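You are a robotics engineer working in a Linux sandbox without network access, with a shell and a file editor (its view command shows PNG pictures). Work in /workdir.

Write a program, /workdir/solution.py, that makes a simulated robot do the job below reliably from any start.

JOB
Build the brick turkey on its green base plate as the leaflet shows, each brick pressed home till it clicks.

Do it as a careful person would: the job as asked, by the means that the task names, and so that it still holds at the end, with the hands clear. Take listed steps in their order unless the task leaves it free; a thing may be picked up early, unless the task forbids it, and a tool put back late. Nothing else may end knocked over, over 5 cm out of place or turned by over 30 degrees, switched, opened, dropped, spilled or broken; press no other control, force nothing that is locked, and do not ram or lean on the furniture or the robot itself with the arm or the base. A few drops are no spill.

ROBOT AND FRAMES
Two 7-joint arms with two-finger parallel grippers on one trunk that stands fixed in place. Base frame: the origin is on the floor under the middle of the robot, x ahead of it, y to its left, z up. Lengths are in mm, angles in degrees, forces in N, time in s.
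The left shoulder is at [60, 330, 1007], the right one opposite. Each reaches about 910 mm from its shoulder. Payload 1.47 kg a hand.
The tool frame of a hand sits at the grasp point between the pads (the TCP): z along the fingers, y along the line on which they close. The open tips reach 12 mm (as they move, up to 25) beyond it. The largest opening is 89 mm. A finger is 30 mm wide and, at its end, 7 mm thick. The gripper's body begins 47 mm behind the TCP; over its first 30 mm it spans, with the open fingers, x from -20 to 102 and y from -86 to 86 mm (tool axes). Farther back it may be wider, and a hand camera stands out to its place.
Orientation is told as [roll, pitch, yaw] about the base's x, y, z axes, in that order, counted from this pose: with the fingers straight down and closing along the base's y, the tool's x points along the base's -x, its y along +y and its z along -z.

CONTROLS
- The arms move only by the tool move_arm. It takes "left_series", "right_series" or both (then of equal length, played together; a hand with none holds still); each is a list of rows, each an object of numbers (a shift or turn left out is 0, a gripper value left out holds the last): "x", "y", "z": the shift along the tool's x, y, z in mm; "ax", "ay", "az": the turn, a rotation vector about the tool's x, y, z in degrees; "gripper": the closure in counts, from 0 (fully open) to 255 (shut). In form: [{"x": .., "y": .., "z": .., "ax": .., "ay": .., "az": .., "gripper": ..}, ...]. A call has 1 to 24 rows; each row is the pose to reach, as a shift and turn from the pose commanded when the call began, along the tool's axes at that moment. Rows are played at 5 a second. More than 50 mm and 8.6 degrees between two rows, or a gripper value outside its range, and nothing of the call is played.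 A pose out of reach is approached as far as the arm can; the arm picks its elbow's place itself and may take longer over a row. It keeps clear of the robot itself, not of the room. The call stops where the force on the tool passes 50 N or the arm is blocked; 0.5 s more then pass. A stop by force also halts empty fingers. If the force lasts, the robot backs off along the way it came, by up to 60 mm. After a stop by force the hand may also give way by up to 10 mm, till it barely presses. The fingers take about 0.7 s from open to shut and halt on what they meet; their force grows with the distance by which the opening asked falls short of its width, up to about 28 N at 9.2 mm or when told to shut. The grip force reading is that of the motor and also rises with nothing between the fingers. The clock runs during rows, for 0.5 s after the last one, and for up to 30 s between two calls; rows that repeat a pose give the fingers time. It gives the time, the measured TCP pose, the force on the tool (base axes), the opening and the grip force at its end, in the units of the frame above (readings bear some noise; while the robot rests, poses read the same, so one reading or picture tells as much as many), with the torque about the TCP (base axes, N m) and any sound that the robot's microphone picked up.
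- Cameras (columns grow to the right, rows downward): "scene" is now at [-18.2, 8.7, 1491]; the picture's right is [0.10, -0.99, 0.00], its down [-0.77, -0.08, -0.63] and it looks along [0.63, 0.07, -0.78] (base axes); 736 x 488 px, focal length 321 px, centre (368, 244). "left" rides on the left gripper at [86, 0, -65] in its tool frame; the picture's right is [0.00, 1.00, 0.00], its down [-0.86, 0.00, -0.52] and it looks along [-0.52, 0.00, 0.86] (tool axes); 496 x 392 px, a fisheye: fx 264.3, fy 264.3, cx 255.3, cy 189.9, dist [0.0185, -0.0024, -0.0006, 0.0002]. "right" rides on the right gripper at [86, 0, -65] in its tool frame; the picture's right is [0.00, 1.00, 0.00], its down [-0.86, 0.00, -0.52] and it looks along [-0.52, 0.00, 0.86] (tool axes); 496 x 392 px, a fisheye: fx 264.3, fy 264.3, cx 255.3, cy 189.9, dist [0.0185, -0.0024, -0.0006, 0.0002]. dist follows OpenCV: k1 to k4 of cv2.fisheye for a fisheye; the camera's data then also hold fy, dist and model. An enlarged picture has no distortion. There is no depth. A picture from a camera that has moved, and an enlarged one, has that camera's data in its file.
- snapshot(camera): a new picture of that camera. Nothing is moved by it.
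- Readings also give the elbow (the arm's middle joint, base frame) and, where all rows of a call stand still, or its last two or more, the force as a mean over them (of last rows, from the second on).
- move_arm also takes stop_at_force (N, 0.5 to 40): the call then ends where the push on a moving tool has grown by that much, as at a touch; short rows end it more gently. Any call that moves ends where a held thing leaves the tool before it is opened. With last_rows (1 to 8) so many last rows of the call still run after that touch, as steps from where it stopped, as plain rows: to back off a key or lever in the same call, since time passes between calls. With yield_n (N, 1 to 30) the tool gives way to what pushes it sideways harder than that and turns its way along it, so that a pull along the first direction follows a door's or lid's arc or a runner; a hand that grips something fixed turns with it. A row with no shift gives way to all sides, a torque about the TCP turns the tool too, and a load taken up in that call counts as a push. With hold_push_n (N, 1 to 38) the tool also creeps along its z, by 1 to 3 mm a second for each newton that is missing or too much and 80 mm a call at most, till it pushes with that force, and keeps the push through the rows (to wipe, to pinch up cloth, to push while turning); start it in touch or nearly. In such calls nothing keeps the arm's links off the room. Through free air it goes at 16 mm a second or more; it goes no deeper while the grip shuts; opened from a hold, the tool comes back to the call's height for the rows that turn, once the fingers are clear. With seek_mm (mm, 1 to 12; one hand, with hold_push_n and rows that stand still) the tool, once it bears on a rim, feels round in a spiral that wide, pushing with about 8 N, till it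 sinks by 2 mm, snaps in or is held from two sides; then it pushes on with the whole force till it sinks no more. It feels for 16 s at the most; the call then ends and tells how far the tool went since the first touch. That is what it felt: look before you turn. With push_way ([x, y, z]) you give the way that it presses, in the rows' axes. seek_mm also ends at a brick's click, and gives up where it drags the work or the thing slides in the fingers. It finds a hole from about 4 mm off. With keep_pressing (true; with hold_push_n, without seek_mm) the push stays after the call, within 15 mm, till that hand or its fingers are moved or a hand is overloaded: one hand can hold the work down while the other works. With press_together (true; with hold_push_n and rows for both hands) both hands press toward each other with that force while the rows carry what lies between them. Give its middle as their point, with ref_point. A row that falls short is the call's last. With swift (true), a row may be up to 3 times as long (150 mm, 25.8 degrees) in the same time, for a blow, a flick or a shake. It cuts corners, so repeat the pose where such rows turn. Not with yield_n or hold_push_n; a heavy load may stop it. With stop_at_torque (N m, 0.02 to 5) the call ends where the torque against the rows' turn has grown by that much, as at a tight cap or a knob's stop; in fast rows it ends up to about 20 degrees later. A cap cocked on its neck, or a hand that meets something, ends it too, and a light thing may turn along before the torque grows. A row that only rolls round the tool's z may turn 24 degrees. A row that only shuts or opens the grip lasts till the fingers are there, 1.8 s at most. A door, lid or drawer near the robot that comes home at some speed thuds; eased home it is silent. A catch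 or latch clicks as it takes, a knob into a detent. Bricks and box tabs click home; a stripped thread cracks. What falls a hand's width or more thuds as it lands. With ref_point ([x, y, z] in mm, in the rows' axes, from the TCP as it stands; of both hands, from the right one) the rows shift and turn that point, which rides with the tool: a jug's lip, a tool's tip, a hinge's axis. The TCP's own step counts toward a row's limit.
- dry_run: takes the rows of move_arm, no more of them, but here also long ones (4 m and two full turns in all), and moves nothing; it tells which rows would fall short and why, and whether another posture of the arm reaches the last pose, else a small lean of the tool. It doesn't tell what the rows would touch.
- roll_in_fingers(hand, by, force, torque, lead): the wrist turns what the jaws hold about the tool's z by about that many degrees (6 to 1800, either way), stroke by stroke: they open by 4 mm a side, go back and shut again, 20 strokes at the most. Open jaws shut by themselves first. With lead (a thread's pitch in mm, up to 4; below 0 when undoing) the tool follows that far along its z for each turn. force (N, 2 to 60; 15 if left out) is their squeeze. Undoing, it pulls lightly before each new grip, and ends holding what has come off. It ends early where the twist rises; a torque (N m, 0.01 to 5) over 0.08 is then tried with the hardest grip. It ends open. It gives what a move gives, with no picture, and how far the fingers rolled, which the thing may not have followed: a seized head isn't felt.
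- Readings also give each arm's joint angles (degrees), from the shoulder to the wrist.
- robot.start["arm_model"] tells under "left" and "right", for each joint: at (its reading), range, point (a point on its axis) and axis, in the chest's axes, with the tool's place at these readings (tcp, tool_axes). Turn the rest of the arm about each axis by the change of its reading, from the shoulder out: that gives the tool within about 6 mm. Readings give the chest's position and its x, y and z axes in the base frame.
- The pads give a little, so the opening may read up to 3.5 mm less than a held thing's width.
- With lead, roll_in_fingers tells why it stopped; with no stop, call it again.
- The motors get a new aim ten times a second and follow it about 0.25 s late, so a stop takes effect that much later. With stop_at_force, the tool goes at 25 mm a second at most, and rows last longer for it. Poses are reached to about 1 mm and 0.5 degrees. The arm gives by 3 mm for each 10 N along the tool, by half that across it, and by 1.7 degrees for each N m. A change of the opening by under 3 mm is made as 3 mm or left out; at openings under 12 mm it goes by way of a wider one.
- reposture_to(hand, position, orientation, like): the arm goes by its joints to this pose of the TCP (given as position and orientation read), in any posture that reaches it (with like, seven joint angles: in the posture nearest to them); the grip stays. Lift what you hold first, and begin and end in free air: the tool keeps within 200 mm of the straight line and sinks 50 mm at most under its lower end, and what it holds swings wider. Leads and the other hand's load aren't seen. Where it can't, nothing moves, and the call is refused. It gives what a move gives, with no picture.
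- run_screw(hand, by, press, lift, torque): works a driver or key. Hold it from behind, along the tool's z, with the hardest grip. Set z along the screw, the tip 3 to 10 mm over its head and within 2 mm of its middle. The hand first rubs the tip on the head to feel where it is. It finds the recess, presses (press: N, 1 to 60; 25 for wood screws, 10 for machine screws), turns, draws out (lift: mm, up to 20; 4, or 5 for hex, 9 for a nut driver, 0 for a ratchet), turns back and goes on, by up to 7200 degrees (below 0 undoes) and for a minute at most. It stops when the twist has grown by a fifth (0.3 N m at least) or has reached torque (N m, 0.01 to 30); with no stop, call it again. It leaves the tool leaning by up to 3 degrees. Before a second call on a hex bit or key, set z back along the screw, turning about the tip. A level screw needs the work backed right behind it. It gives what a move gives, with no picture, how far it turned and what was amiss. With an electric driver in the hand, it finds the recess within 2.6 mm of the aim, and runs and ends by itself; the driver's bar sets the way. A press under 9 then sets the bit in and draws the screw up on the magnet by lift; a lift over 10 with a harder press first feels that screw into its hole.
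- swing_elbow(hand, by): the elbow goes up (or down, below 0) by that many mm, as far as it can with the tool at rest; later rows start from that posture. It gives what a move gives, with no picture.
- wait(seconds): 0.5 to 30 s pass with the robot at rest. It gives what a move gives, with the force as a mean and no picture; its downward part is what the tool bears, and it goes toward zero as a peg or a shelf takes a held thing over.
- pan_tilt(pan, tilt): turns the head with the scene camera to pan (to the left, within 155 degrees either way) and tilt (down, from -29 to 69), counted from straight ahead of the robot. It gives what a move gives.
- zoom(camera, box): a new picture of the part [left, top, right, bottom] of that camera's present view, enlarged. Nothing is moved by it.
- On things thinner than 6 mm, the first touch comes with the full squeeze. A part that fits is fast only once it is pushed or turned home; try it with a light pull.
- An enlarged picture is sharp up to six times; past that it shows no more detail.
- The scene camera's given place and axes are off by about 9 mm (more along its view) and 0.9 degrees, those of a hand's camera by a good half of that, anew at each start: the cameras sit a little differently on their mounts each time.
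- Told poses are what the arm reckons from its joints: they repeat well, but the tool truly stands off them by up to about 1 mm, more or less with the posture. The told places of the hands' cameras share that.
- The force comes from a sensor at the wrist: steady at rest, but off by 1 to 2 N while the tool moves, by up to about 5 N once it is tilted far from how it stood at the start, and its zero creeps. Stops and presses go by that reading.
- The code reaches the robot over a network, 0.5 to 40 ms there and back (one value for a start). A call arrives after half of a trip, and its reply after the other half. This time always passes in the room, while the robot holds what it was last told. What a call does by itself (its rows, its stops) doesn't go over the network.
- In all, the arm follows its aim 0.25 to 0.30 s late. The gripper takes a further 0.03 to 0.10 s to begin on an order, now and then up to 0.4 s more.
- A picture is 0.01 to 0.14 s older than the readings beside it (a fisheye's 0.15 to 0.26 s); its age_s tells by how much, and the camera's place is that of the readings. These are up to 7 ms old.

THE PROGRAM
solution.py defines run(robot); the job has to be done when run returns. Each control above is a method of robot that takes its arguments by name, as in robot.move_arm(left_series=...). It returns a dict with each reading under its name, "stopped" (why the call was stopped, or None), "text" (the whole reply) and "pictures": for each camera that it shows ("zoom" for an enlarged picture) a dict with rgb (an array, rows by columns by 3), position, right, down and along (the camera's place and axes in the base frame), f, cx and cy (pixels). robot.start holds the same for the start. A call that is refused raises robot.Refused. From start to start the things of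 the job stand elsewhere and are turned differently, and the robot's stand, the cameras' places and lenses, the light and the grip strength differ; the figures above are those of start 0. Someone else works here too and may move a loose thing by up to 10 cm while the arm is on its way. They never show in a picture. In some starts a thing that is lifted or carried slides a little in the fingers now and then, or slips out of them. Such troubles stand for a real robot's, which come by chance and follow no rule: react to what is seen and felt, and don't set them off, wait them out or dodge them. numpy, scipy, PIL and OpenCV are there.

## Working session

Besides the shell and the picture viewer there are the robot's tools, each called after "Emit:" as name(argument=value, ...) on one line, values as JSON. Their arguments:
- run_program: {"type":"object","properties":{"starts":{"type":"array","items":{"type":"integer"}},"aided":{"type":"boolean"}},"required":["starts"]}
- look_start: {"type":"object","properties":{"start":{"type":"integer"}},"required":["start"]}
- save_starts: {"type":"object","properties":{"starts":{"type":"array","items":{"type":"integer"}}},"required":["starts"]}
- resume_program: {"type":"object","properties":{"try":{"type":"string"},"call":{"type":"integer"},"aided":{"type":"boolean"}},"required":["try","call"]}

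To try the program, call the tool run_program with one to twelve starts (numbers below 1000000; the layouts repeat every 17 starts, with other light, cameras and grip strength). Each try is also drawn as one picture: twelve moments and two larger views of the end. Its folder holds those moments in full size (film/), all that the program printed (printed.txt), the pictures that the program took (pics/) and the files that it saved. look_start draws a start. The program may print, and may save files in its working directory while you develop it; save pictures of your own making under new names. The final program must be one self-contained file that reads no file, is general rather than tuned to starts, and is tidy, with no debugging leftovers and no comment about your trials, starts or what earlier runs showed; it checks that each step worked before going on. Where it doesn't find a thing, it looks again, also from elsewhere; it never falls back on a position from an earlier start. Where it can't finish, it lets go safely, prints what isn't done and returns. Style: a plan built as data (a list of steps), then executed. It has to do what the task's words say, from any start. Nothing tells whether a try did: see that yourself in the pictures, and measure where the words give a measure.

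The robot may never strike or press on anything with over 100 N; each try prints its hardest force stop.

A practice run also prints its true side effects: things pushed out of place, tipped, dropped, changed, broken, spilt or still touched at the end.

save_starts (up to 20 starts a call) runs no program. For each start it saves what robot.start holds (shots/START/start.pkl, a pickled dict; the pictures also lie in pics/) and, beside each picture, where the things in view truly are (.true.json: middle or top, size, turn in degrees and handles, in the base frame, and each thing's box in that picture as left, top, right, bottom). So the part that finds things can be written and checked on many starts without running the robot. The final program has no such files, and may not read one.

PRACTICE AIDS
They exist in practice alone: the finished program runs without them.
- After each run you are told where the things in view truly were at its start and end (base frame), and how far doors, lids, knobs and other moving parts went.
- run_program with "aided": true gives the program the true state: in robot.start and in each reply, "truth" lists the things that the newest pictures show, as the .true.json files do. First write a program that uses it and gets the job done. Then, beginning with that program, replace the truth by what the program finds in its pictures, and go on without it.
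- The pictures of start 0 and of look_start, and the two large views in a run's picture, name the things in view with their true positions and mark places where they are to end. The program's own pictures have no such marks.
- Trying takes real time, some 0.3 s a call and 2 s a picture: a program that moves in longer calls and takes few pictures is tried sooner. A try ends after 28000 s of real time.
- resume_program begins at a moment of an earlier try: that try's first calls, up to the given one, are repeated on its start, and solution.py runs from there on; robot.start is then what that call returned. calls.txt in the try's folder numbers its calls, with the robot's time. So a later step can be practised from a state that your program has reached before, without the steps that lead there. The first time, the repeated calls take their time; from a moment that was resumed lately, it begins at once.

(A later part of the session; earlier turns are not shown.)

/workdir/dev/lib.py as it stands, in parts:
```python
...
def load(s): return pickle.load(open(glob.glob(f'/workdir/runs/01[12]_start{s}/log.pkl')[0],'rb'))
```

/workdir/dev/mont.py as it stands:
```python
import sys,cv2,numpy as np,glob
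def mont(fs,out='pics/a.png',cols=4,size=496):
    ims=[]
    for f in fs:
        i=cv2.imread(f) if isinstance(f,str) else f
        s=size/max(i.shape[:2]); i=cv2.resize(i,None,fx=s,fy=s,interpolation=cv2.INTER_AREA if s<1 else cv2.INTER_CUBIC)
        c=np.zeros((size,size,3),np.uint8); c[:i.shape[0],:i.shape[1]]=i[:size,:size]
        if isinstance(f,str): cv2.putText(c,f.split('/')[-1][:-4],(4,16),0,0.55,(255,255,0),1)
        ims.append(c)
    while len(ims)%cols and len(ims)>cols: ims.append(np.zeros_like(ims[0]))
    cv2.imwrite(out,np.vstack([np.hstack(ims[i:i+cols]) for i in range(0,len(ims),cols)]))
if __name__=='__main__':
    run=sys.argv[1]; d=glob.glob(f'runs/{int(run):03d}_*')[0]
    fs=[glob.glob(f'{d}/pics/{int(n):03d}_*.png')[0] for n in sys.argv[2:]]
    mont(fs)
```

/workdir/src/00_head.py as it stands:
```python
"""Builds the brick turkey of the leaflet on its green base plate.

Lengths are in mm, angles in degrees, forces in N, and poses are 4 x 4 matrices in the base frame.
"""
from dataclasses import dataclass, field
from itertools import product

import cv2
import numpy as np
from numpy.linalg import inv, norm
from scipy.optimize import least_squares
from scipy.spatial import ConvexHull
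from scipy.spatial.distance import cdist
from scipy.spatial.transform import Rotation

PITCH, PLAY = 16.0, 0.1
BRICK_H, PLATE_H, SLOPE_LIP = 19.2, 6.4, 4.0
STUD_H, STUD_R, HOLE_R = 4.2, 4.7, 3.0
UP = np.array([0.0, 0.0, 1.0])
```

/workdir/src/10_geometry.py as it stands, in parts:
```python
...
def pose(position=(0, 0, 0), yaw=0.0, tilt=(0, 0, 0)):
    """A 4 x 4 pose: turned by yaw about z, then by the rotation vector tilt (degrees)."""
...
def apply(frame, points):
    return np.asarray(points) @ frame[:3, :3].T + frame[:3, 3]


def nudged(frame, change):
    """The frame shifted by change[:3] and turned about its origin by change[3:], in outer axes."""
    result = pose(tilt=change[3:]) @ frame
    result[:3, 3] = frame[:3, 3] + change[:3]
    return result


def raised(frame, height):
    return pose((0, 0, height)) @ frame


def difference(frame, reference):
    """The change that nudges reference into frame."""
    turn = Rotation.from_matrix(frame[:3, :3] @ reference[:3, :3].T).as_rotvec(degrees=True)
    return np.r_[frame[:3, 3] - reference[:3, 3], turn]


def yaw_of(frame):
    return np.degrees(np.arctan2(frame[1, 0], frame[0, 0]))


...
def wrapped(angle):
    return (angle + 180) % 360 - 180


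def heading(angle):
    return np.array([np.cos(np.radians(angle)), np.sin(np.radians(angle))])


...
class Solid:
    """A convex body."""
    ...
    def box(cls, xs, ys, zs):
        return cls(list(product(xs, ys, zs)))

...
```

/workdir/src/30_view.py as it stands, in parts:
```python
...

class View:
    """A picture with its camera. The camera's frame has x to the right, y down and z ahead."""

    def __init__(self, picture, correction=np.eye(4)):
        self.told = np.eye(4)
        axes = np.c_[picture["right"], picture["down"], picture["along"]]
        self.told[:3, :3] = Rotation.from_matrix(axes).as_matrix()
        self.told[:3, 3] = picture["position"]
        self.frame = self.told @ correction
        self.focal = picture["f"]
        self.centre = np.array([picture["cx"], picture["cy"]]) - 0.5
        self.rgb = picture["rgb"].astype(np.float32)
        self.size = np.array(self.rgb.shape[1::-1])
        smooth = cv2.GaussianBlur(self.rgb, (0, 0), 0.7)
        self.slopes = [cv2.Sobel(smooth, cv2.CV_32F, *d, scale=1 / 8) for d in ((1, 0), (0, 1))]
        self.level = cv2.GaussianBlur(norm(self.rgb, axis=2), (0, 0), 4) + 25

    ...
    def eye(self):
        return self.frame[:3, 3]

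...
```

```bash
cd /workdir; for r in 007_start0 008_start5 009_start5 ; do echo == $r; cut -c1-175 runs/$r/printed.txt | head -48; done; sed -n 25,200p runs/009_start5/solution.py | cut -c1-200
```

```text
== 007_start0
0 t=5.0 p=[560.4, -299.8, 785.6] o=[0.0, 0.0, -0.1] F=[0.1, 0.0, 0.0] M=[0.0, 0.02, 0.0] w=88.8 g=0.1 stop=None {}
   touch t=8.4 p=[560.7, -300.3, 759.9] o=[0.0, 0.0, -0.1] F=[0.2, -0.2, 0.2] M=[0.02, 0.04, 0.0] w=88.8 g=0.0 stop=stopped in row 15 (right hand): the force on the tool chang
40 t=11.2 p=[559.1, -299.6, 785.3] o=[0.0, -0.1, 0.4] F=[0.1, 0.2, -0.1] M=[-0.03, 0.02, 0.0] w=74.8 g=0.1 stop=None {}
   touch t=14.3 p=[560.6, -300.1, 765.1] o=[0.0, -0.1, -0.1] F=[0.1, 0.0, 0.5] M=[0.0, 0.04, 0.0] w=74.8 g=0.1 stop=stopped in row 13 (right hand): the force on the tool chang
70 t=17.1 p=[559.4, -299.8, 784.6] o=[0.0, -0.1, -0.1] F=[0.2, -0.3, -0.1] M=[0.05, 0.03, -0.01] w=64.8 g=0.0 stop=None {}
   touch t=19.8 p=[559.6, -300.5, 767.7] o=[0.0, 0.0, -0.1] F=[0.0, 0.1, 0.7] M=[-0.04, 0.03, 0.0] w=65.2 g=0.0 stop=stopped in row 11 (right hand): the force on the tool chan
110 t=22.6 p=[560.1, -299.1, 785.3] o=[0.0, 0.0, 0.4] F=[0.0, 0.1, -0.1] M=[-0.01, -0.01, 0.0] w=49.9 g=0.1 stop=None {}
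   touch t=25.1 p=[560.4, -300.0, 770.8] o=[0.0, 0.0, -0.1] F=[0.2, 0.1, 0.4] M=[-0.01, 0.03, 0.0] w=49.9 g=0.0 stop=stopped in row 10 (right hand): the force on the tool chan
140 t=27.2 p=[560.0, -300.0, 784.5] o=[0.0, 0.0, -0.1] F=[-0.1, 0.1, 0.1] M=[-0.01, -0.01, 0.0] w=40.0 g=0.0 stop=None {}
   touch t=29.5 p=[559.5, -299.9, 772.1] o=[0.0, 0.0, -0.1] F=[0.2, 0.1, 0.3] M=[-0.03, -0.01, -0.01] w=40.4 g=0.1 stop=stopped in row 9 (right hand): the force on the tool ch
165 t=32.3 p=[560.2, -300.1, 784.8] o=[0.0, 0.1, 0.4] F=[0.4, 0.0, -0.1] M=[0.0, 0.06, -0.01] w=31.2 g=0.1 stop=None {}
   touch t=34.5 p=[560.4, -300.3, 772.6] o=[0.0, 0.0, 0.3] F=[0.1, 0.1, 0.5] M=[-0.02, -0.02, 0.0] w=31.2 g=0.1 stop=stopped in row 8 (right hand): the force on the tool chang
200 t=36.6 p=[559.5, -299.4, 784.5] o=[0.0, 0.0, -0.2] F=[0.0, -0.2, 0.1] M=[0.03, 0.01, 0.0] w=19.2 g=0.1 stop=None {}
   touch t=38.8 p=[559.8, -299.8, 772.9] o=[0.0, 0.0, -0.2] F=[0.1, 0.2, 0.5] M=[-0.03, 0.04, -0.01] w=19.2 g=0.1 stop=stopped in row 8 (right hand): the force on the tool cha
255 t=41.6 p=[560.4, -299.5, 784.8] o=[0.0, 0.1, 0.3] F=[-0.1, -0.1, 0.0] M=[0.01, 0.0, 0.0] w=0.0 g=22.5 stop=None {}
   touch t=43.9 p=[560.0, -300.2, 772.2] o=[0.0, 0.1, -0.1] F=[0.2, 0.1, 0.6] M=[-0.01, 0.0, -0.02] w=0.0 g=21.9 stop=stopped in row 9 (right hand): the force on the tool chan
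real 56.647844076156616
real 2 pics 2.459237575531006
t=48.5 p=[546.6, -68.1, 779.4] o=[0.2, 0.2, -49.0] F=[0.2, 0.4, 0.1] M=[-0.04, 0.03, 0.0] w=57.1 g=0.1 stop=None {}
t=49.8 p=[546.2, -68.5, 779.7] o=[0.1, 0.3, -49.0] F=[0.2, -0.1, 0.2] M=[0.03, 0.04, 0.0] w=31.6 g=28.1 stop=None {}
t=50.8 p=[546.9, -68.8, 849.7] o=[0.2, -0.3, -49.0] F=[0.2, -0.3, -0.1] M=[0.03, 0.03, -0.01] w=31.6 g=28.1 stop=None {}
t=53.2 p=[669.0, 32.5, 799.1] o=[0.0, 0.4, -61.5] F=[0.1, 0.1, -0.2] M=[-0.01, 0.01, -0.01] w=31.6 g=28.1 stop=None {}
t=56.5 p=[669.3, 33.2, 790.3] o=[-0.1, 0.0, -61.0] F=[0.3, 0.2, 0.7] M=[0.0, 0.02, -0.01] w=31.6 g=27.6 stop=stopped in row 14 (right hand): the force on the tool changed by a
t=58.7 p=[670.5, 33.7, 790.0] o=[0.2, 0.4, -60.9] F=[-1.5, -0.8, 9.4] M=[0.15, 0.25, 0.03] w=31.6 g=27.8 stop=None {}
t=60.9 p=[671.1, 34.1, 790.3] o=[0.3, 0.3, -61.0] F=[-4.2, -2.8, 18.1] M=[-0.01, 0.35, -0.01] w=31.6 g=28.0 stop=None {}
t=63.1 p=[672.5, 35.1, 789.9] o=[0.9, 0.1, -61.0] F=[-6.0, -3.5, 25.4] M=[-0.12, 0.27, -0.02] w=31.6 g=28.0 stop=None {}
clock: 63.1
left_position: [469.9, 339.3, 1006.2]
left_orientation: [0.0, 0.0, 0.0]
left_ft_force: [0.0, 0.5, 0.1]
left_mean force: [0.06, 0.22, 0.13]
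left_moment: [-0.07, 0.0, -0.01]
left_width: 88.8
left_grasp_force: 0.1
left_joint angles: [72.6, -31.4, -61.3, 122.3, -28.2, 75.9, -157.3]
left_elbow: [65.1, 468.9, 1270.0]
right_position: [672.5, 35.1, 789.9]
right_orientation: [0.9, 0.1, -61.0]
right_ft_force: [-6.0, -3.5, 25.4]
right_mean force: [-5.96, -3.61, 24.04]
right_moment: [-0.12, 0.27, -0.02]
right_width: 31.6
right_grasp_force: 28.0
right_joint angles: [27.0, 64.5, 8.5, 47.0, -8.2, 68.1, -85.3]
right_elbow: [312.0, -193.1, 1086.0]
right joints allow a turn about the tool's z of: [270.0, -100.0]
chest position: [-0.6, -0.1, 1007.0]
chest axes: [[1.0, 0.0, 0.0007], [0.0, 1.0, 0.0001], [-0.0007, -0.0001, 1.0]]
== 008_start5
fix t=3.1 p=[481.7, -150.3, 850.5] o=[-0.1, -0.2, -69.8] F=[-0.2, 0.2, -0.2] M=[-0.03, -0.03, 0.0] w=58.0 g=0.0 stop= 
fix t=3.8 p=[482.1, -149.6, 849.7] o=[0.1, 0.3, -70.4] F=[0.1, 0.2, 0.3] M=[-0.02, 0.01, 0.01] w=58.0 g=0.2 stop= 
fix t=4.5 p=[482.0, -150.1, 850.2] o=[0.1, 0.3, -69.9] F=[0.2, -0.1, -0.2] M=[0.01, 0.02, 0.0] w=58.0 g=0.0 stop= 
fix t=5.3 p=[482.1, -150.1, 850.2] o=[-0.1, -0.2, -69.9] F=[0.0, 0.3, 0.0] M=[-0.04, 0.0, 0.0] w=58.0 g=0.1 stop= 
[-40.1, 17.5, 65.0, 127.9, -22.1, 46.8, -70.7]
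x+.2 t=6.0 p=[482.1, -150.1, 850.2] o=[-0.1, -0.2, -69.9] F=[0.0, 0.1, -0.2] M=[-0.01, 0.0, 0.0] w=58.0 g=0.1 stop= 
x+.2 t=6.7 p=[482.1, -150.1, 850.2] o=[-0.1, -0.2, -69.9] F=[0.1, 0.2, 0.0] M=[-0.02, 0.02, 0.01] w=58.0 g=0.0 stop= 
x+.2 t=7.5 p=[482.1, -150.1, 850.2] o=[-0.1, -0.2, -69.9] F=[0.0, 0.3, 0.0] M=[-0.04, -0.01, 0.0] w=58.0 g=0.0 stop= 
x+.2 t=8.2 p=[482.1, -150.1, 850.2] o=[-0.1, -0.2, -69.9] F=[-0.1, 0.2, -0.1] M=[-0.03, -0.01, 0.01] w=58.0 g=0.1 stop= 
x+.2 t=8.9 p=[482.4, -149.0, 850.3] o=[-0.1, -0.2, -69.9] F=[0.0, 0.3, -0.1] M=[-0.04, 0.0, 0.01] w=58.0 g=0.0 stop= 
x+.2 t=9.6 p=[482.4, -149.1, 850.3] o=[-0.1, -0.2, -69.9] F=[-0.2, 0.1, 0.0] M=[-0.02, -0.03, 0.0] w=58.0 g=0.1 stop= 
x-.2 t=10.4 p=[482.4, -149.1, 850.3] o=[-0.1, -0.2, -69.9] F=[0.1, 0.1, -0.1] M=[-0.02, 0.01, 0.01] w=58.0 g=0.1 stop= 
x-.2 t=11.1 p=[482.4, -149.1, 850.3] o=[-0.1, -0.2, -69.9] F=[-0.1, 0.2, -0.2] M=[-0.03, -0.02, 0.01] w=58.0 g=0.1 stop= 
x-.2 t=11.8 p=[482.2, -150.1, 850.3] o=[-0.1, -0.2, -69.9] F=[0.0, 0.2, 0.0] M=[-0.02, -0.01, 0.01] w=58.0 g=0.1 stop= 
x-.2 t=12.6 p=[482.0, -150.0, 850.2] o=[-0.1, -0.2, -69.9] F=[0.2, 0.0, 0.1] M=[0.0, 0.04, 0.01] w=58.0 g=0.0 stop= 
x-.2 t=13.3 p=[482.0, -150.0, 850.2] o=[-0.1, -0.2, -69.9] F=[0.1, 0.1, 0.0] M=[-0.01, 0.01, 0.01] w=58.0 g=0.1 stop= 
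x-.2 t=14.0 p=[482.0, -149.9, 850.2] o=[-0.1, -0.2, -69.9] F=[0.1, 0.2, 0.0] M=[-0.03, 0.01, 0.0] w=58.0 g=0.1 stop= 
az+.2 t=14.8 p=[482.0, -150.0, 850.2] o=[-0.1, -0.2, -69.9] F=[0.0, 0.1, 0.0] M=[-0.01, 0.0, 0.0] w=58.0 g=0.2 stop= 
az+.2 t=15.5 p=[482.5, -150.3, 850.3] o=[0.3, -0.3, -70.3] F=[0.2, -0.2, -0.1] M=[0.02, 0.02, 0.0] w=58.0 g=0.1 stop= 
az+.2 t=16.2 p=[482.3, -150.0, 850.2] o=[0.2, -0.3, -70.2] F=[-0.1, 0.2, -0.2] M=[-0.03, -0.01, 0.0] w=58.0 g=0.1 stop= 
az+.2 t=16.9 p=[482.3, -149.9, 850.3] o=[0.2, -0.3, -70.7] F=[0.0, 0.2, 0.1] M=[-0.03, 0.0, 0.0] w=58.0 g=0.0 stop= 
wait t=18.4 p=[482.3, -150.0, 850.2] o=[0.2, -0.3, -70.7] F=[0.1, 0.1, 0.0] M=[-0.02, 0.03, 0.0] w=58.0 g=0.1 stop= 
still t=19.2 p=[482.3, -150.0, 850.3] o=[0.2, -0.3, -70.7] F=[0.1, 0.1, 0.0] M=[-0.02, 0.02, 0.0] w=58.0 g=0.0 stop= 
still t=19.9 p=[482.3, -150.0, 850.3] o=[0.2, -0.3, -70.7] F=[-0.1, 0.2, -0.1] M=[-0.04, -0.01, 0.0] w=58.0 g=0.1 stop= 
still t=20.6 p=[482.3, -150.0, 850.3] o=[0.2, -0.3, -70.7] F=[0.1, 0.0, -0.2] M=[0.01, 0.02, 0.0] w=58.0 g=0.1 stop= 
z+2 t=21.4 p=[482.5, -149.9, 847.9] o=[0.2, -0.3, -70.7] F=[0.0, 0.2, -0.1] M=[-0.02, 0.0, 0.01] w=58.0 g=0.1 stop= 
z+2 t=22.1 p=[482.4, -149.9, 845.9] o=[0.2, -0.3, -70.7] F=[0.0, 0.4, -0.3] M=[-0.06, -0.01, 0.01] w=58.0 g=0.0 stop= 
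z+2 t=22.8 p=[482.3, -150.1, 843.9] o=[0.2, -0.3, -70.7] F=[-0.2, 0.1, -0.1] M=[-0.01, -0.02, 0.0] w=58.0 g=0.2 stop= 
z+2 t=23.6 p=[482.2, -150.1, 841.7] o=[0.2, -0.3, -70.7] F=[0.0, 0.2, 0.1] M=[-0.03, -0.01, 0.0] w=58.0 g=0.0 stop= 
z+2 t=24.3 p=[482.2, -150.1, 840.3] o=[0.2, -0.3, -70.7] F=[-0.1, 0.2, -0.1] M=[-0.02, -0.02, 0.01] w=58.0 g=0.1 stop= 
down t=25.2 p=[482.2, -150.0, 778.0] o=[-0.2, 0.0, -70.1] F=[-0.2, 0.2, 0.0] M=[-0.04, -0.02, 0.01] w=58.0 g=0.1 stop= 
fix t=25.9 p=[482.0, -150.6, 779.3] o=[-0.1, -0.1, -70.2] F=[-0.1, 0.4, -0.2] M=[-0.05, -0.01, 0.0] w=58.0 g=0.1 stop= 
shut t=27.1 p=[482.0, -150.6, 779.3] o=[-0.1, -0.1, -69.7] F=[0.0, 0.3, -0.1] M=[-0.04, 0.0, 0.0] w=31.6 g=26.4 stop= 
up t=28.1 p=[481.3, -150.1, 830.3] o=[0.1, 0.3, -70.2] F=[0.1, 0.4, -0.5] M=[-0.05, 0.02, 0.01] w=31.6 g=27.2 stop= 
over t=31.3 p=[516.6, -41.7, 830.1] o=[0.3, 0.0, -172.2] F=[0.0, 0.0, -0.5] M=[-0.01, 0.0, 0.01] w=31.6 g=27.5 stop= 
over t=32.0 p=[516.2, -41.1, 796.5] o=[-0.1, 0.3, -171.6] F=[-0.2, 0.1, 0.2] M=[-0.01, -0.03, 0.01] w=31.6 g=26.4 stop= 
fix t=32.7 p=[515.9, -42.7, 795.5] o=[-0.2, -0.2, -172.1] F=[-0.2, 0.0, -0.1] M=[0.01, -0.03, 0.01] w=31.6 g=26.9 stop= 
fix t=33.5 p=[515.7, -41.5, 795.8] o=[0.5, 0.2, -172.1] F=[0.1, 0.1, -0.1] M=[-0.03, 0.0, 0.0] w=31.6 g=26.8 stop= 
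touch t=36.0 p=[515.8, -41.8, 789.2] o=[-0.1, 0.2, -172.1] F=[0.1, 0.4, 0.1] M=[-0.05, 0.01, 0.01] w=31.6 g=26.3 stop=stopped in row 10 (right hand): the force on the tool cha
seek t=53.1 p=[513.5, -41.1, 788.3] o=[-0.2, 0.5, -173.1] F=[0.9, -0.9, 6.5] M=[-0.09, -0.23, -0.02] w=31.6 g=27.0 stop= {'the right tool went since the first touch': [-3.1, -
clock: 53.1
left_position: [405.2, 222.9, 1090.3]
left_orientation: [0.0, 0.0, 0.0]
left_ft_force: [0.1, -0.2, -0.1]
left_mean force: [0.19, -0.12, -0.2]
left_moment: [0.03, 0.01, 0.01]
left_width: 88.8
left_grasp_force: 0.1
== 009_start5
start t=36.0 p=[515.8, -41.7, 789.4] o=[-0.1, 0.2, -172.1] F=[0.1, 0.4, 0.1] M=[-0.05, 0.01, 0.01] w=31.6 g=26.9 stop=stopped in row 10 (right hand): the force on the tool cha
z t=36.7 p=[516.0, -41.6, 789.4] o=[-0.1, 0.3, -172.1] F=[-0.2, 0.0, 2.2] M=[-0.07, 0.06, 0.0] w=31.6 g=26.6 stop= 
z t=37.4 p=[516.0, -41.5, 789.4] o=[0.0, 0.2, -172.1] F=[-1.0, -0.6, 4.4] M=[-0.09, 0.07, 0.02] w=31.6 g=27.0 stop= 
z t=38.1 p=[516.6, -41.2, 789.1] o=[0.0, 0.3, -172.1] F=[-1.7, -1.2, 7.8] M=[-0.11, 0.12, 0.01] w=31.6 g=27.7 stop= 
z t=38.9 p=[516.7, -41.1, 789.1] o=[-0.1, 0.3, -172.1] F=[-2.6, -0.9, 9.4] M=[-0.11, 0.11, 0.02] w=31.6 g=26.6 stop= 
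z t=39.6 p=[516.8, -41.1, 788.9] o=[-0.1, 0.2, -172.1] F=[-2.1, -1.3, 11.1] M=[-0.09, 0.07, 0.02] w=31.6 g=26.5 stop= 
z t=40.3 p=[516.9, -41.1, 788.9] o=[-0.2, 0.1, -172.1] F=[-3.2, -2.2, 13.5] M=[-0.1, 0.09, 0.03] w=31.6 g=27.3 stop= 
z t=41.1 p=[517.0, -41.0, 788.8] o=[-0.2, 0.1, -172.1] F=[-3.8, -2.6, 15.1] M=[-0.13, 0.11, 0.01] w=31.6 g=27.4 stop= 
z t=41.8 p=[517.3, -40.6, 788.6] o=[-0.2, 0.1, -172.1] F=[-4.3, -3.3, 18.4] M=[-0.16, 0.2, 0.0] w=31.6 g=26.7 stop= 
z t=42.5 p=[517.5, -40.5, 788.4] o=[-0.2, 0.1, -172.0] F=[-5.2, -2.8, 19.8] M=[-0.15, 0.15, -0.01] w=31.6 g=27.1 stop= 
z t=43.2 p=[517.6, -40.4, 785.7] o=[-0.3, 0.3, -172.1] F=[-2.8, -1.9, 16.9] M=[-0.13, 0.14, 0.0] w=31.6 g=27.0 stop= {'heard': 'click'}
z t=44.0 p=[517.7, -40.4, 785.7] o=[-0.2, 0.2, -172.1] F=[-3.9, -2.8, 19.5] M=[-0.16, 0.16, -0.01] w=31.6 g=27.3 stop= 
z t=44.7 p=[517.8, -40.3, 785.6] o=[-0.2, 0.2, -172.1] F=[-4.7, -3.3, 21.3] M=[-0.17, 0.16, 0.0] w=31.6 g=26.5 stop= 
back t=45.4 p=[517.4, -40.6, 785.6] o=[-0.2, 0.2, -172.0] F=[1.3, 1.4, 5.8] M=[-0.14, 0.0, 0.01] w=31.6 g=26.8 stop= 
open t=46.8 p=[517.2, -41.0, 785.7] o=[-0.2, 0.2, -172.0] F=[-0.1, 0.4, 0.0] M=[-0.07, -0.03, 0.0] w=57.6 g=0.0 stop= 
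up t=47.9 p=[514.9, -42.6, 846.3] o=[0.2, -0.3, -172.1] F=[-0.1, 0.2, -0.1] M=[-0.03, -0.02, 0.0] w=57.6 g=0.1 stop= 
[{'name': 'green base plate', 'centre': [518.0, -41.0, 753.0], 'size': [128.0, 96.0, 11.0], 'yaw': -172.0, 'tilt': 0, 'foot_top_z': [748.0, 759.0]}, {'name': 'brown two-by-fou
def project(pic,P):
    P=np.atleast_2d(P)-pic['position']
    x,y,z=P@pic['right'],P@pic['down'],P@pic['along']
    if pic.get('model')=='fisheye':
        r=np.hypot(x,y); th=np.arctan2(r,z); k=pic['dist']
        td=th*(1+k[0]*th**2+k[1]*th**4+k[2]*th**6+k[3]*th**8)
        return np.c_[pic['cx']+pic['f']*td*x/np.maximum(r,1e-9),pic['cy']+pic['fy']*td*y/np.maximum(r,1e-9)]
    return np.c_[pic['cx']+pic['f']*x/z,pic['cy']+pic['f']*y/z]
def short(r,h):
    ex={k:v for k,v in r.items() if not k.startswith(('left','right','chest','head','stopped')) and k not in('text','truth','pictures','clock')}
    return f"t={r['clock']} p={r[h+'_position']} o={r[h+'_orientation']} F={r[h+'_ft_force']} M={r[h+'_moment']} w={r[h+'_width']} g={r[h+'_grasp_force']} stop={(r['stopped'] or '')[:90]} {ex or ''}"
def run(robot):
    b=Bot(robot); h='right'
    def P(tag,r): b.last=r; print(tag,short(r,h)); return r
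    P('start',robot.start)
    for i in range(12):
        r=P('z',robot.move_arm(right_series=[dict(z=1.3)]))
        if r['right_ft_force'][2]>42: break
    P('back',robot.move_arm(right_series=[dict(z=-8)]))
    robot.zoom(camera=h,box=[155,130,355,330])
    P('open',robot.move_arm(right_series=[dict(gripper=90)]))
    P('up',b.go(h,[516,-42,850],rot([0,0,-172])))
    r=robot.snapshot(camera=h)
    print([t for t in r['truth'] if t['centre'][2]>762 or 'green' in t['name']])
```

```bash
cd /workdir; python3 - <<'E'
import pickle,numpy as np
np.set_printoptions(suppress=True,linewidth=160,precision=4)
L=pickle.load(open('runs/011_start9/log.pkl','rb'))
for l in L:
    if l['cam']=='scene' and l['tag']=='survey' and l is L[1]:
        r=l['read']; print({k:v for k,v in r.items()}); print({k:v for k,v in l['pic'].items() if k!='rgb'})
    if l['cam']!='scene':
        r=l['read'];h=l['cam']; p=r[h+'_position']; az=np.degrees(np.arctan2(p[1]-(330 if h=='left' else -330),p[0]-60))
        print(h,p,round(az),round((r[h+'_orientation'][2]-az)%360),r[h+'_joint angles'])
print({k:v for k,v in L[5]['pic'].items() if k!='rgb'})
s=pickle.load(open('shots/9/start.pkl','rb')); print(s.keys()); print({k:v for k,v in s['pictures']['left'].items() if k!='rgb'})
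for j in s['arm_model']['left']['joints'] if 'joints' in s['arm_model']['left'] else [s['arm_model']['left']]: print(j)
E
python3 -c "
import sys; sys.path.insert(0,'dev')
from mont import mont
mont(['runs/011_start15/pics/004_scene.png','runs/011_start9/pics/006_zoom.png'],cols=2,size=736)
import cv2; i=cv2.imread('pics/a.png'); cv2.imwrite('pics/a.png',i[:488])"
```

```text
{'stopped': None, 'clock': 7.2, 'left_position': [260.7, 500.0, 1000.6], 'left_orientation': [0.1, 0.2, 119.7], 'left_ft_force': [0.0, 0.0, 0.0], 'left_moment': [0.0, -0.02, -0.01], 'left_width': 88.8, 'left_grasp_force': 0.0, 'left_joint angles': [21.6, -63.7, -40.5, 144.6, -35.5, 91.9, -60.8], 'left_elbow': [-154.8, 451.8, 1172.1], 'right_position': [259.7, -500.0, 999.7], 'right_orientation': [0.0, 0.1, -120.0], 'right_ft_force': [0.1, 0.2, 0.3], 'right_moment': [-0.05, 0.0, -0.01], 'right_width': 88.8, 'right_grasp_force': 0.0, 'right_joint angles': [-16.1, -46.4, -18.4, 147.4, -13.4, 77.9, -86.1], 'right_elbow': [-115.9, -296.9, 1244.9], "right joints allow a turn about the tool's z of": [360.0, -160.0], 'chest position': [0.1, -0.1, 1007.0], 'chest axes': [[1.0, -0.0001, -0.0001], [0.0001, 1.0, 0.0], [0.0001, 0.0, 1.0]], 'head pan, tilt': [5.5, 52.3]}
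{'position': array([ -19.7,    7.9, 1488.9]), 'right': array([ 0.0952, -0.9955,  0.    ]), 'down': array([-0.7878, -0.0754, -0.6113]), 'along': array([ 0.6085,  0.0582, -0.7914]), 'f': 1386.3, 'cx': -174.5, 'cy': 208.7, 'age_s': 0.046}
left [603.6, 7.4, 856.3] -31 70 [172.0, -55.9, -118.4, 78.8, -49.5, 74.2, -84.9]
left [601.4, 3.2, 858.4] -31 180 [174.5, -52.0, -124.2, 79.8, -43.7, 70.8, 23.2]
left [599.5, 3.7, 856.6] -31 290 [173.6, -52.8, -122.6, 80.3, -45.3, 71.2, 133.7]
left [562.3, 139.6, 837.8] -21 290 [146.7, -40.9, -116.7, 108.4, -42.9, 58.8, 137.7]
left [614.6, 163.8, 838.1] -17 275 [149.6, -47.6, -119.0, 96.8, -45.9, 64.3, 122.3]
left [607.3, 221.2, 837.8] -11 223 [136.9, -50.0, -111.3, 102.5, -51.4, 65.3, 74.9]
left [457.5, 267.3, 838.2] -9 255 [99.6, -30.1, -89.4, 138.4, -41.1, 50.4, 105.9]
left [691.6, 279.7, 837.8] -5 213 [144.9, -58.7, -117.2, 79.5, -52.3, 73.0, 59.0]
left [587.0, 321.1, 837.7] -1 268 [125.3, -39.5, -115.7, 110.8, -42.8, 58.1, 116.2]
left [489.7, 402.0, 838.1] 10 218 [90.1, -37.4, -95.8, 131.2, -47.3, 55.0, 71.6]
left [393.4, 399.4, 838.3] 12 170 [64.9, -49.1, -76.5, 149.0, -56.6, 61.7, 32.2]
left [627.1, 481.9, 836.5] 15 235 [119.5, -49.3, -119.4, 94.1, -46.4, 65.8, 82.0]
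left [456.6, 487.6, 837.1] 22 298 [82.1, -15.0, -103.6, 135.9, -21.8, 42.2, 134.0]
right [601.4, 2.5, 856.7] 32 290 [27.6, 38.7, 5.5, 80.6, -4.1, 61.1, -107.7]
right [601.0, 3.8, 858.2] 32 180 [42.2, 39.1, -14.4, 81.0, 10.4, 61.1, -6.0]
right [601.0, 5.3, 857.8] 32 70 [55.6, 43.4, -34.1, 79.9, 25.6, 64.2, 96.0]
right [403.8, -113.7, 838.9] 32 51 [84.3, 0.0, -52.1, 140.3, -0.1, 39.9, 129.0]
right [591.3, -127.6, 838.1] 21 142 [49.1, 31.4, -32.9, 101.9, 21.0, 53.1, 23.9]
right [652.9, -156.8, 838.1] 16 101 [46.0, 43.3, -39.9, 86.8, 30.1, 60.9, 62.1]
right [422.6, -304.7, 837.9] 4 132 [58.0, -13.4, -55.3, 149.1, -17.4, 39.3, 61.0]
right [546.2, -345.3, 836.8] -2 80 [51.4, 23.9, -56.0, 121.5, 26.5, 48.4, 80.8]
{'position': array([675.9, -41.5, 922.4]), 'right': array([-0.512 , -0.8589, -0.0005]), 'down': array([-0.7371,  0.4392,  0.5136]), 'along': array([-0.441 ,  0.2634, -0.858 ]), 'f': 474.1, 'cx': 249.4, 'cy': 292.7, 'age_s': 0.2}
dict_keys(['stopped', 'text', 'clock', 'left_position', 'left_orientation', 'left_ft_force', 'left_moment', 'left_width', 'left_grasp_force', 'left_joint angles', 'left_elbow', 'right_position', 'right_orientation', 'right_ft_force', 'right_moment', 'right_width', 'right_grasp_force', 'right_joint angles', 'right_elbow', 'chest position', 'chest axes', 'head pan, tilt', 'pictures', 'arm_model'])
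{'position': array([ 296.6,  258.8, 1145.6]), 'right': array([ 0.0002,  1.    , -0.0006]), 'down': array([0.8544, 0.0002, 0.5198]), 'along': array([ 0.5198, -0.0007, -0.8544]), 'f': 264.3, 'cx': 255.3, 'cy': 189.9, 'fy': 264.3, 'dist': array([ 0.0185, -0.0024, -0.0006,  0.0002]), 'model': 'fisheye', 'age_s': 0.181}
{'at': [82.08, -48.57, -43.84, 122.68, -31.52, 95.56, -133.8], 'range': [[-175.0, 175.0], [-116.0, 118.0], [-175.0, 175.0], [-3.0, 181.0], [-175.0, 175.0], [-95.0, 178.0], [-175.0, 175.0]], 'point': [[60.0, 330.0, 0.0], [60.0, 330.0, 0.0], [29.7, 547.6, 193.9], [69.2, 527.8, 222.3], [329.7, 314.3, 321.6], [329.7, 314.3, 321.6], [382.5, 259.5, 224.6]], 'axis': [[0.0, 0.0, -1.0], [0.9905, 0.1378, 0.0], [0.1033, -0.7426, -0.6617], [0.6513, 0.5533, -0.5193], [-0.6885, 0.7186, -0.0979], [0.722, 0.6919, 0.0012], [-0.0015, -0.0002, 1.0]], 'slides': [False, False, False, False, False, False, False], 'tcp': [382.7, 259.5, 74.8], 'tool_axes': [[-1.0, 0.0003, -0.0015], [0.0003, 1.0, 0.0002], [0.0015, 0.0002, -1.0]]}
```

View /workdir/pics/a.png

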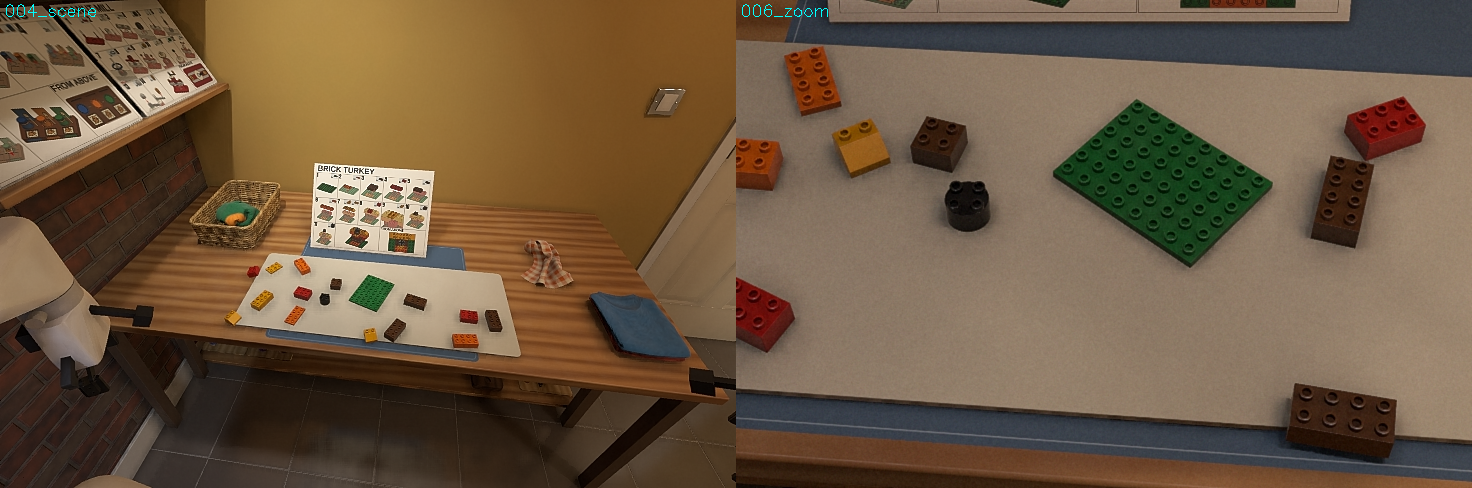

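```bash
cd /workdir; python3 - <<'E'
import re
p='src/10_geometry.py'; s=open(p).read()
s=s.replace("""    return np.degrees(np.arctan2(frame[1, 0], frame[0, 0]))
""","""    return np.degrees(np.arctan2(frame[1, 0] - frame[0, 1], frame[0, 0] + frame[1, 1]))
""")
open(p,'w').write(s)
p='src/30_view.py'; s=open(p).read()
s=s.replace('''class View:
    """A picture with its camera. The camera's frame has x to the right, y down and z ahead."""

    def __init__(self, picture, correction=np.eye(4)):
        self.told = np.eye(4)
        axes = np.c_[picture["right"], picture["down"], picture["along"]]
        self.told[:3, :3] = Rotation.from_matrix(axes).as_matrix()
        self.told[:3, 3] = picture["position"]
''','''def camera_frame(picture):
    """The camera's told pose: x to the right, y down and z ahead."""
    frame = pose(picture["position"])
    axes = np.c_[picture["right"], picture["down"], picture["along"]]
    frame[:3, :3] = Rotation.from_matrix(axes).as_matrix()
    return frame


class View:
    """An undistorted picture with its camera, whose told pose is put right by correction."""

    def __init__(self, picture, correction=np.eye(4)):
        self.told = camera_frame(picture)
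''')
open(p,'w').write(s)
E
cat > src/50_arm.py <<'E'


# ---------------------------------------------------------------- the arms

SHOULDER = np.array([60.0, 330.0, 1007.0])
ARM_LENGTH, WRIST_OFFSET, HAND_LENGTH = 648.0, 76.0, 247.0
TWIST_LIMIT = 150.0
PARK, PARK_YAW, PARK_JOINTS = (260.0, 500.0, 1000.0), 120.0, [-40, -45, 0, 147, 0, 78, -100]
MAX_OPENING = 89.0
ROW_SHIFT, ROW_TURN, ROWS_PER_CALL = 44.0, 8.0, 20
TOOL_AXES = np.diag([-1.0, 1.0, -1.0, 1.0])


class Setback(Exception):
    """Something didn't go as meant, so the step has to begin anew."""


def tip_length(opening):
    """How far the fingertips reach beyond the TCP."""
    return np.interp(opening, (0, 19, 31, 40, 50, 65, 75, 89), (24.2, 24.9, 24.6, 24.1, 22.8, 19.7, 17.1, 11.9))


@cache
def hand_solids(opening):
    """The gripper's shape in the hand frame: camera and body, fingers, knuckles."""
    tip, pad = -tip_length(opening), opening / 2
    finger = [(pad, tip), (pad + 7, tip), (pad + 11, tip + 36), (pad, tip + 36)]
    knuckle = [(pad, tip + 36), (pad + 20, tip + 36), (pad + 42, tip + 55), (pad + 42, 120), (0, 120)]
    return [Solid.box((-105, 20), (-42, 42), (47, 300)), Solid.box((-50, 50), (-50, 50), (77, 300))] + [
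        Solid([(x, side * y, z) for x in (-half, half) for y, z in shape])
        for shape, half in ((finger, 15), (knuckle, 20)) for side in (1, -1)]


def line(start, goal, step=ROW_SHIFT):
    """The rows of a straight move."""
    change = difference(goal, start)
    count = int(np.ceil(max(norm(change[:3]) / step, norm(change[3:]) / ROW_TURN, 0.5)))
    return [nudged(start, change * (i + 1) / count) for i in range(count)]


def zoom(robot, camera, lens, frame, points):
    """An enlarged picture of the part of the camera's view that holds the points."""
    local = apply(inv(frame), points)
    aside = norm(local[:, :2], axis=1, keepdims=True) + 1e-9
    angle = np.arctan2(aside, local[:, 2:])
    spread = angle if lens.get("model") == "fisheye" else np.tan(angle.clip(0, 1.4))
    pixels = [lens["cx"], lens["cy"]] + lens["f"] * spread * local[:, :2] / aside
    size = np.array(lens["rgb"].shape[1::-1])
    low, high = pixels.min(axis=0).clip(0, size - 40), pixels.max(axis=0).clip(40, size)
    return robot.zoom(camera=camera, box=[float(v) for v in (*low, *high)])["pictures"]["zoom"]


class Arm:
    """One arm. Its hand frame sits at the TCP, with z up along the fingers, y along the line on
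    which they close, and the camera on the -x side."""

    def __init__(self, robot, side):
        self.robot, self.side, self.readings = robot, side, robot.start
        self.sign = 1 if side == "left" else -1
        self.shoulder = SHOULDER * [1, self.sign, 1]
        self.lens = robot.start["pictures"][side]
        self.mount = inv(self.hand) @ camera_frame(self.lens)
        self.correction = np.eye(4)
        self.calibrated = self.parked = False

    def read(self, name):
        return self.readings[f"{self.side}_{name}"]

    @property
    def hand(self):
        frame = pose(self.read("position"))
        frame[:3, :3] = Rotation.from_euler("xyz", self.read("orientation"), degrees=True).as_matrix()
        return frame

    def polar(self, hand):
        """A pose as seen from the shoulder: radius, azimuth, height, the wrist's twist from the
        middle of its range, and the lean as a rotation vector."""
        out = hand[:2, 3] - self.shoulder[:2]
        azimuth, yaw = np.degrees(np.arctan2(out[1], out[0])), yaw_of(hand)
        lean = difference(hand, pose(yaw=yaw))[3:]
        return np.r_[norm(out), azimuth, hand[2, 3], wrapped(yaw - azimuth - 180), lean]

    def from_polar(self, values):
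        radius, azimuth, height, twist, *lean = values
        return pose((*(self.shoulder[:2] + radius * heading(azimuth)), height), azimuth + twist + 180, lean)

    def slack(self, hand):
        """How much farther than this pose the arm could stretch."""
        wrist = apply(hand, (0, 0, HAND_LENGTH)) - self.shoulder
        along = wrist @ hand[:3, 2]
        return ARM_LENGTH - np.hypot(along, norm(wrist - along * hand[:3, 2]) - WRIST_OFFSET)

    def reaches(self, hand):
        return self.slack(hand) > 3 and abs(self.polar(hand)[3]) < TWIST_LIMIT

    def play(self, poses, opening=None, **options):
        """Moves the hand through the poses. Returns why it stopped early, if it did."""
        self.parked = False
        grip = {} if opening is None else {"gripper": round(255 * (1 - opening / MAX_OPENING))}
        for first in range(0, len(poses), ROWS_PER_CALL):
            back = TOOL_AXES @ inv(self.hand)
            changes = [difference(back @ goal @ TOOL_AXES, np.eye(4)) for goal in poses[first:][:ROWS_PER_CALL]]
            rows = [dict(zip(("x", "y", "z", "ax", "ay", "az"), map(float, c)), **grip) for c in changes]
            self.readings = self.robot.move_arm(**{f"{self.side}_series": rows}, **options)
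            if self.readings["stopped"]:
                break
        return self.readings["stopped"]

    def follow(self, poses, opening=None, **options):
        """Like play, where nothing should be in the way."""
        if stopped := self.play(poses, opening, **options):
            raise Setback(stopped)

    def move(self, goal, opening=None):
        self.follow(line(self.hand, goal), opening)

    def feel(self, goal, force=5.0, step=4.0):
        """Moves slowly toward the goal. Returns whether the hand met something on the way."""
        return bool(self.play(line(self.hand, goal, step), stop_at_force=force))

    def settle(self, goal, tolerance, point=(0, 0, 0)):
        """Corrects the pose until that point of the hand is within tolerance of its goal."""
        for _ in range(5):
            miss = apply(goal, point) - apply(self.hand, point)
            if norm(miss[:2]) < tolerance and abs(miss[2]) < 2 * tolerance:
                return
            self.move(goal)

    def grip(self, opening):
        self.follow([self.hand], opening)
        return self.read("width")

    def travel(self, goal, floor=lambda place: 0.0, opening=None):
        """Goes round the shoulder to the goal, no lower than floor(place) between the two ends."""
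        start, end = self.polar(self.hand), self.polar(goal)
        wrist = self.sign * self.read("joint angles")[6]
        start[3] = wrist + wrapped(start[3] - wrist)
        change = end - start
        shift = norm([change[0], np.radians(change[1]) * max(start[0], end[0]), change[2]])
        turn = np.hypot(change[1] + change[3], norm(change[4:]))
        poses = [self.hand]
        for share in np.linspace(0, 1, 2 + int(max(shift / ROW_SHIFT, turn / ROW_TURN))):
            way = self.from_polar(start + share * change)
            way = raised(way, max(0, floor(way[:2, 3]) - way[2, 3]))
            if share > 0:
                poses += line(poses[-1], way, ROW_SHIFT + 2)
            elif way[2, 3] > poses[-1][2, 3] + 1:
                poses += line(poses[-1], way) + [way]
        if poses[-1][2, 3] > goal[2, 3] + 1:
            poses += [poses[-1]] + line(poses[-1], goal)
        self.follow(poses[1:], opening)

    def park(self, floor=lambda place: 0.0):
        """Takes the arm out of the way, and its elbow back up."""
        if self.parked:
            return
        position, yaw = np.array(PARK) * [1, self.sign, 1], PARK_YAW * self.sign
        self.travel(pose(position, yaw), floor)
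        if abs(self.read("joint angles")[2]) > 15:
            with suppress(self.robot.Refused):
                self.readings = self.robot.reposture_to(hand=self.side, position=position.tolist(),
                                                        orientation=[0, 0, yaw], like=PARK_JOINTS)
        self.parked = True

    def look(self, points):
        self.readings = self.robot.wait(seconds=0.5)
        frame = self.hand @ self.mount @ self.correction
        return View(zoom(self.robot, self.side, self.lens, frame, points), self.correction)

    def blinds(self):
        """The parts of the gripper that can get in the camera's way."""
        return [(solid, self.hand) for solid in hand_solids(round(self.read("width")))[2:]]
E
sed -i 's/^from dataclasses import dataclass, field/from contextlib import suppress\nfrom dataclasses import dataclass\nfrom functools import cache/' src/00_head.py
cat > dev/build.sh <<'E'
#!/bin/bash
# usage: build.sh [extra dev files appended]
cd /workdir; cat src/*.py "$@" > solution.py; python3 -m py_compile solution.py && wc -l solution.py
E
chmod +x dev/build.sh
cat > dev/x_survey.py <<'E'

import pickle
def run(robot):
    arms=[Arm(robot,s) for s in ('left','right')]
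    for a in arms:
        a.park(); print(a.side,a.read('position'),a.read('joint angles'),a.readings['clock'])
    r=robot.snapshot(camera='scene'); lens=r['pictures']['scene']; truth=r['truth']
    c=np.array([t for t in truth if 'green' in t['name']][0]['centre'])
    pics=[]
    for y in (-380,0,380):
        pts=np.array([(x,y+dy,c[2]) for x in (c[0]-300,c[0]+230) for dy in (-250,250)])
        pics.append(zoom(robot,'scene',lens,camera_frame(lens),pts))
    pickle.dump(dict(full=lens,truth=truth,pics=pics),open('log.pkl','wb'))
E
dev/build.sh dev/x_survey.py
```

```text
478 solution.py
```

Emit:
run_program(starts=[0,2], aided=true)

```text
start 0: the program ran to its end; ended at 14 s after 9 calls; force stops 0; side effects: none; picture: runs/012_start0/film.png
truly, at the start (base frame, mm): green base plate middle [669.0, 33.0, 753.0], turned -61.0 degrees; orange two-by-four building plate middle [463.0, 248.0, 753.0], turned 171.0 degrees; brown two-by-four brick middle [479.0, 48.0, 760.0], turned -170.0 degrees; brown two-by-four brick middle [654.0, -365.0, 760.0], turned 112.0 degrees; red two-by-three brick middle [670.0, -214.0, 760.0], turned 42.0 degrees; red two-by-three brick middle [702.0, 209.0, 760.0], turned -106.0 degrees; brown two-by-four brick middle [547.0, -69.0, 760.0], turned -49.0 degrees; orange two-by-four brick middle [495.0, -211.0, 760.0], turned -11.0 degrees; orange two-by-four brick middle [583.0, 275.0, 760.0], turned 108.0 degrees; yellow two-by-four brick middle [480.0, 435.0, 758.0], turned -30.0 degrees; yellow two-by-two sloped brick middle [458.0, -26.0, 760.0], turned 26.0 degrees; yellow two-by-two sloped brick middle [743.0, 275.0, 760.0], turned -7.0 degrees; red two-by-two brick middle [589.0, 468.0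, 752.0], turned -26.0 degrees; yellow two-by-three building plate middle [720.0, 438.0, 751.0], turned -59.0 degrees; brown two-by-two brick middle [623.0, 172.0, 760.0], turned -18.0 degrees; black round brick middle [573.0, 176.0, 760.0], turned -92.0 degrees
truly, at the end (base frame, mm): green base plate middle [669.0, 33.0, 753.0], turned -61.0 degrees; orange two-by-four building plate middle [463.0, 248.0, 753.0], turned 171.0 degrees; brown two-by-four brick middle [479.0, 48.0, 760.0], turned -170.0 degrees; brown two-by-four brick middle [654.0, -365.0, 760.0], turned 112.0 degrees; red two-by-three brick middle [670.0, -214.0, 760.0], turned 42.0 degrees; red two-by-three brick middle [702.0, 209.0, 760.0], turned -106.0 degrees; brown two-by-four brick middle [547.0, -69.0, 760.0], turned -49.0 degrees; orange two-by-four brick middle [495.0, -211.0, 760.0], turned -11.0 degrees; orange two-by-four brick middle [583.0, 275.0, 760.0], turned 108.0 degrees; yellow two-by-four brick middle [480.0, 435.0, 758.0], turned -30.0 degrees; yellow two-by-two sloped brick middle [458.0, -26.0, 760.0], turned 26.0 degrees; yellow two-by-two sloped brick middle [743.0, 275.0, 760.0], turned -7.0 degrees; red two-by-two brick middle [589.0, 468.0, 752.0], turned -26.0 degrees; yellow two-by-three building plate middle [720.0, 438.0, 751.0], turned -59.0 degrees; brown two-by-two brick middle [623.0, 172.0, 760.0], turned -18.0 degrees; black round brick middle [573.0, 176.0, 760.0], turned -92.0 degrees
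left [259.7, 500.6, 999.5] [-37.9, -43.8, -1.8, 147.9, -1.5, 75.8, -98.8] 5.5
right [260.6, -499.8, 1000.0] [-38.0, -43.7, -1.8, 147.8, -1.2, 75.9, -99.2] 13.3

start 2: the program ran to its end; ended at 13 s after 9 calls; force stops 0; side effects: none; picture: runs/012_start2/film.png
truly, at the start (base frame, mm): green base plate middle [634.0, -4.0, 753.0], turned 148.0 degrees; orange two-by-four building plate middle [459.0, 227.0, 753.0], turned 89.0 degrees; brown two-by-four brick middle [413.0, -189.0, 760.0], turned 99.0 degrees; brown two-by-four brick middle [608.0, -395.0, 760.0], turned 94.0 degrees; red two-by-three brick middle [550.0, -253.0, 760.0], turned 80.0 degrees; red two-by-three brick middle [609.0, 263.0, 760.0], turned 94.0 degrees; brown two-by-four brick middle [584.0, -145.0, 760.0], turned 65.0 degrees; orange two-by-four brick middle [623.0, -299.0, 760.0], turned -159.0 degrees; orange two-by-four brick middle [540.0, 199.0, 760.0], turned -81.0 degrees; yellow two-by-four brick middle [444.0, 451.0, 752.0], turned 32.0 degrees; yellow two-by-two sloped brick middle [410.0, 80.0, 760.0], turned 32.0 degrees; yellow two-by-two sloped brick middle [649.0, 195.0, 760.0], turned -134.0 degrees; red two-by-two brick middle [520.0, 312.0, 760.0], turned -158.0 degrees; yellow two-by-three building plate middle [664.0, 338.0, 753.0], turned -30.0 degrees; brown two-by-two brick middle [591.0, 106.0, 760.0], turned 90.0 degrees; black round brick middle [515.0, 95.0, 760.0], turned 148.0 degrees
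truly, at the end (base frame, mm): green base plate middle [634.0, -4.0, 753.0], turned 148.0 degrees; orange two-by-four building plate middle [459.0, 227.0, 753.0], turned 89.0 degrees; brown two-by-four brick middle [413.0, -189.0, 760.0], turned 99.0 degrees; brown two-by-four brick middle [608.0, -395.0, 760.0], turned 94.0 degrees; red two-by-three brick middle [550.0, -253.0, 760.0], turned 80.0 degrees; red two-by-three brick middle [609.0, 263.0, 760.0], turned 94.0 degrees; brown two-by-four brick middle [584.0, -145.0, 760.0], turned 65.0 degrees; orange two-by-four brick middle [623.0, -299.0, 760.0], turned -159.0 degrees; orange two-by-four brick middle [540.0, 199.0, 760.0], turned -81.0 degrees; yellow two-by-four brick middle [444.0, 451.0, 752.0], turned 32.0 degrees; yellow two-by-two sloped brick middle [410.0, 80.0, 760.0], turned 32.0 degrees; yellow two-by-two sloped brick middle [649.0, 195.0, 760.0], turned -134.0 degrees; red two-by-two brick middle [520.0, 312.0, 760.0], turned -158.0 degrees; yellow two-by-three building plate middle [664.0, 338.0, 753.0], turned -30.0 degrees; brown two-by-two brick middle [591.0, 106.0, 760.0], turned 90.0 degrees; black round brick middle [515.0, 95.0, 760.0], turned 148.0 degrees
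left [260.0, 499.9, 1000.5] [-38.0, -43.8, -1.7, 147.8, -1.4, 76.0, -98.9] 5.5
right [260.2, -500.2, 1000.0] [-38.1, -43.5, -1.7, 147.7, -1.3, 76.0, -99.2] 13.3
```

```bash
cd /workdir; ls shots/3 shots/3/pics; python3 - <<'E'
import json,glob,cv2,numpy as np,pickle
np.set_printoptions(suppress=True,linewidth=160,precision=2)
print(json.load(open(glob.glob('shots/3/pics/*scene.true.json')[0]))[0] if True else 0)
E
```

```text
shots/3:
pics
start.pkl

shots/3/pics:
000_left.json
000_left.png
000_left.true.json
000_right.json
000_right.png
000_right.true.json
000_scene.json
000_scene.png
000_scene.true.jsonTraceback (most recent call last):
  File "<stdin>", line 3, in <module>
KeyError: 0
```

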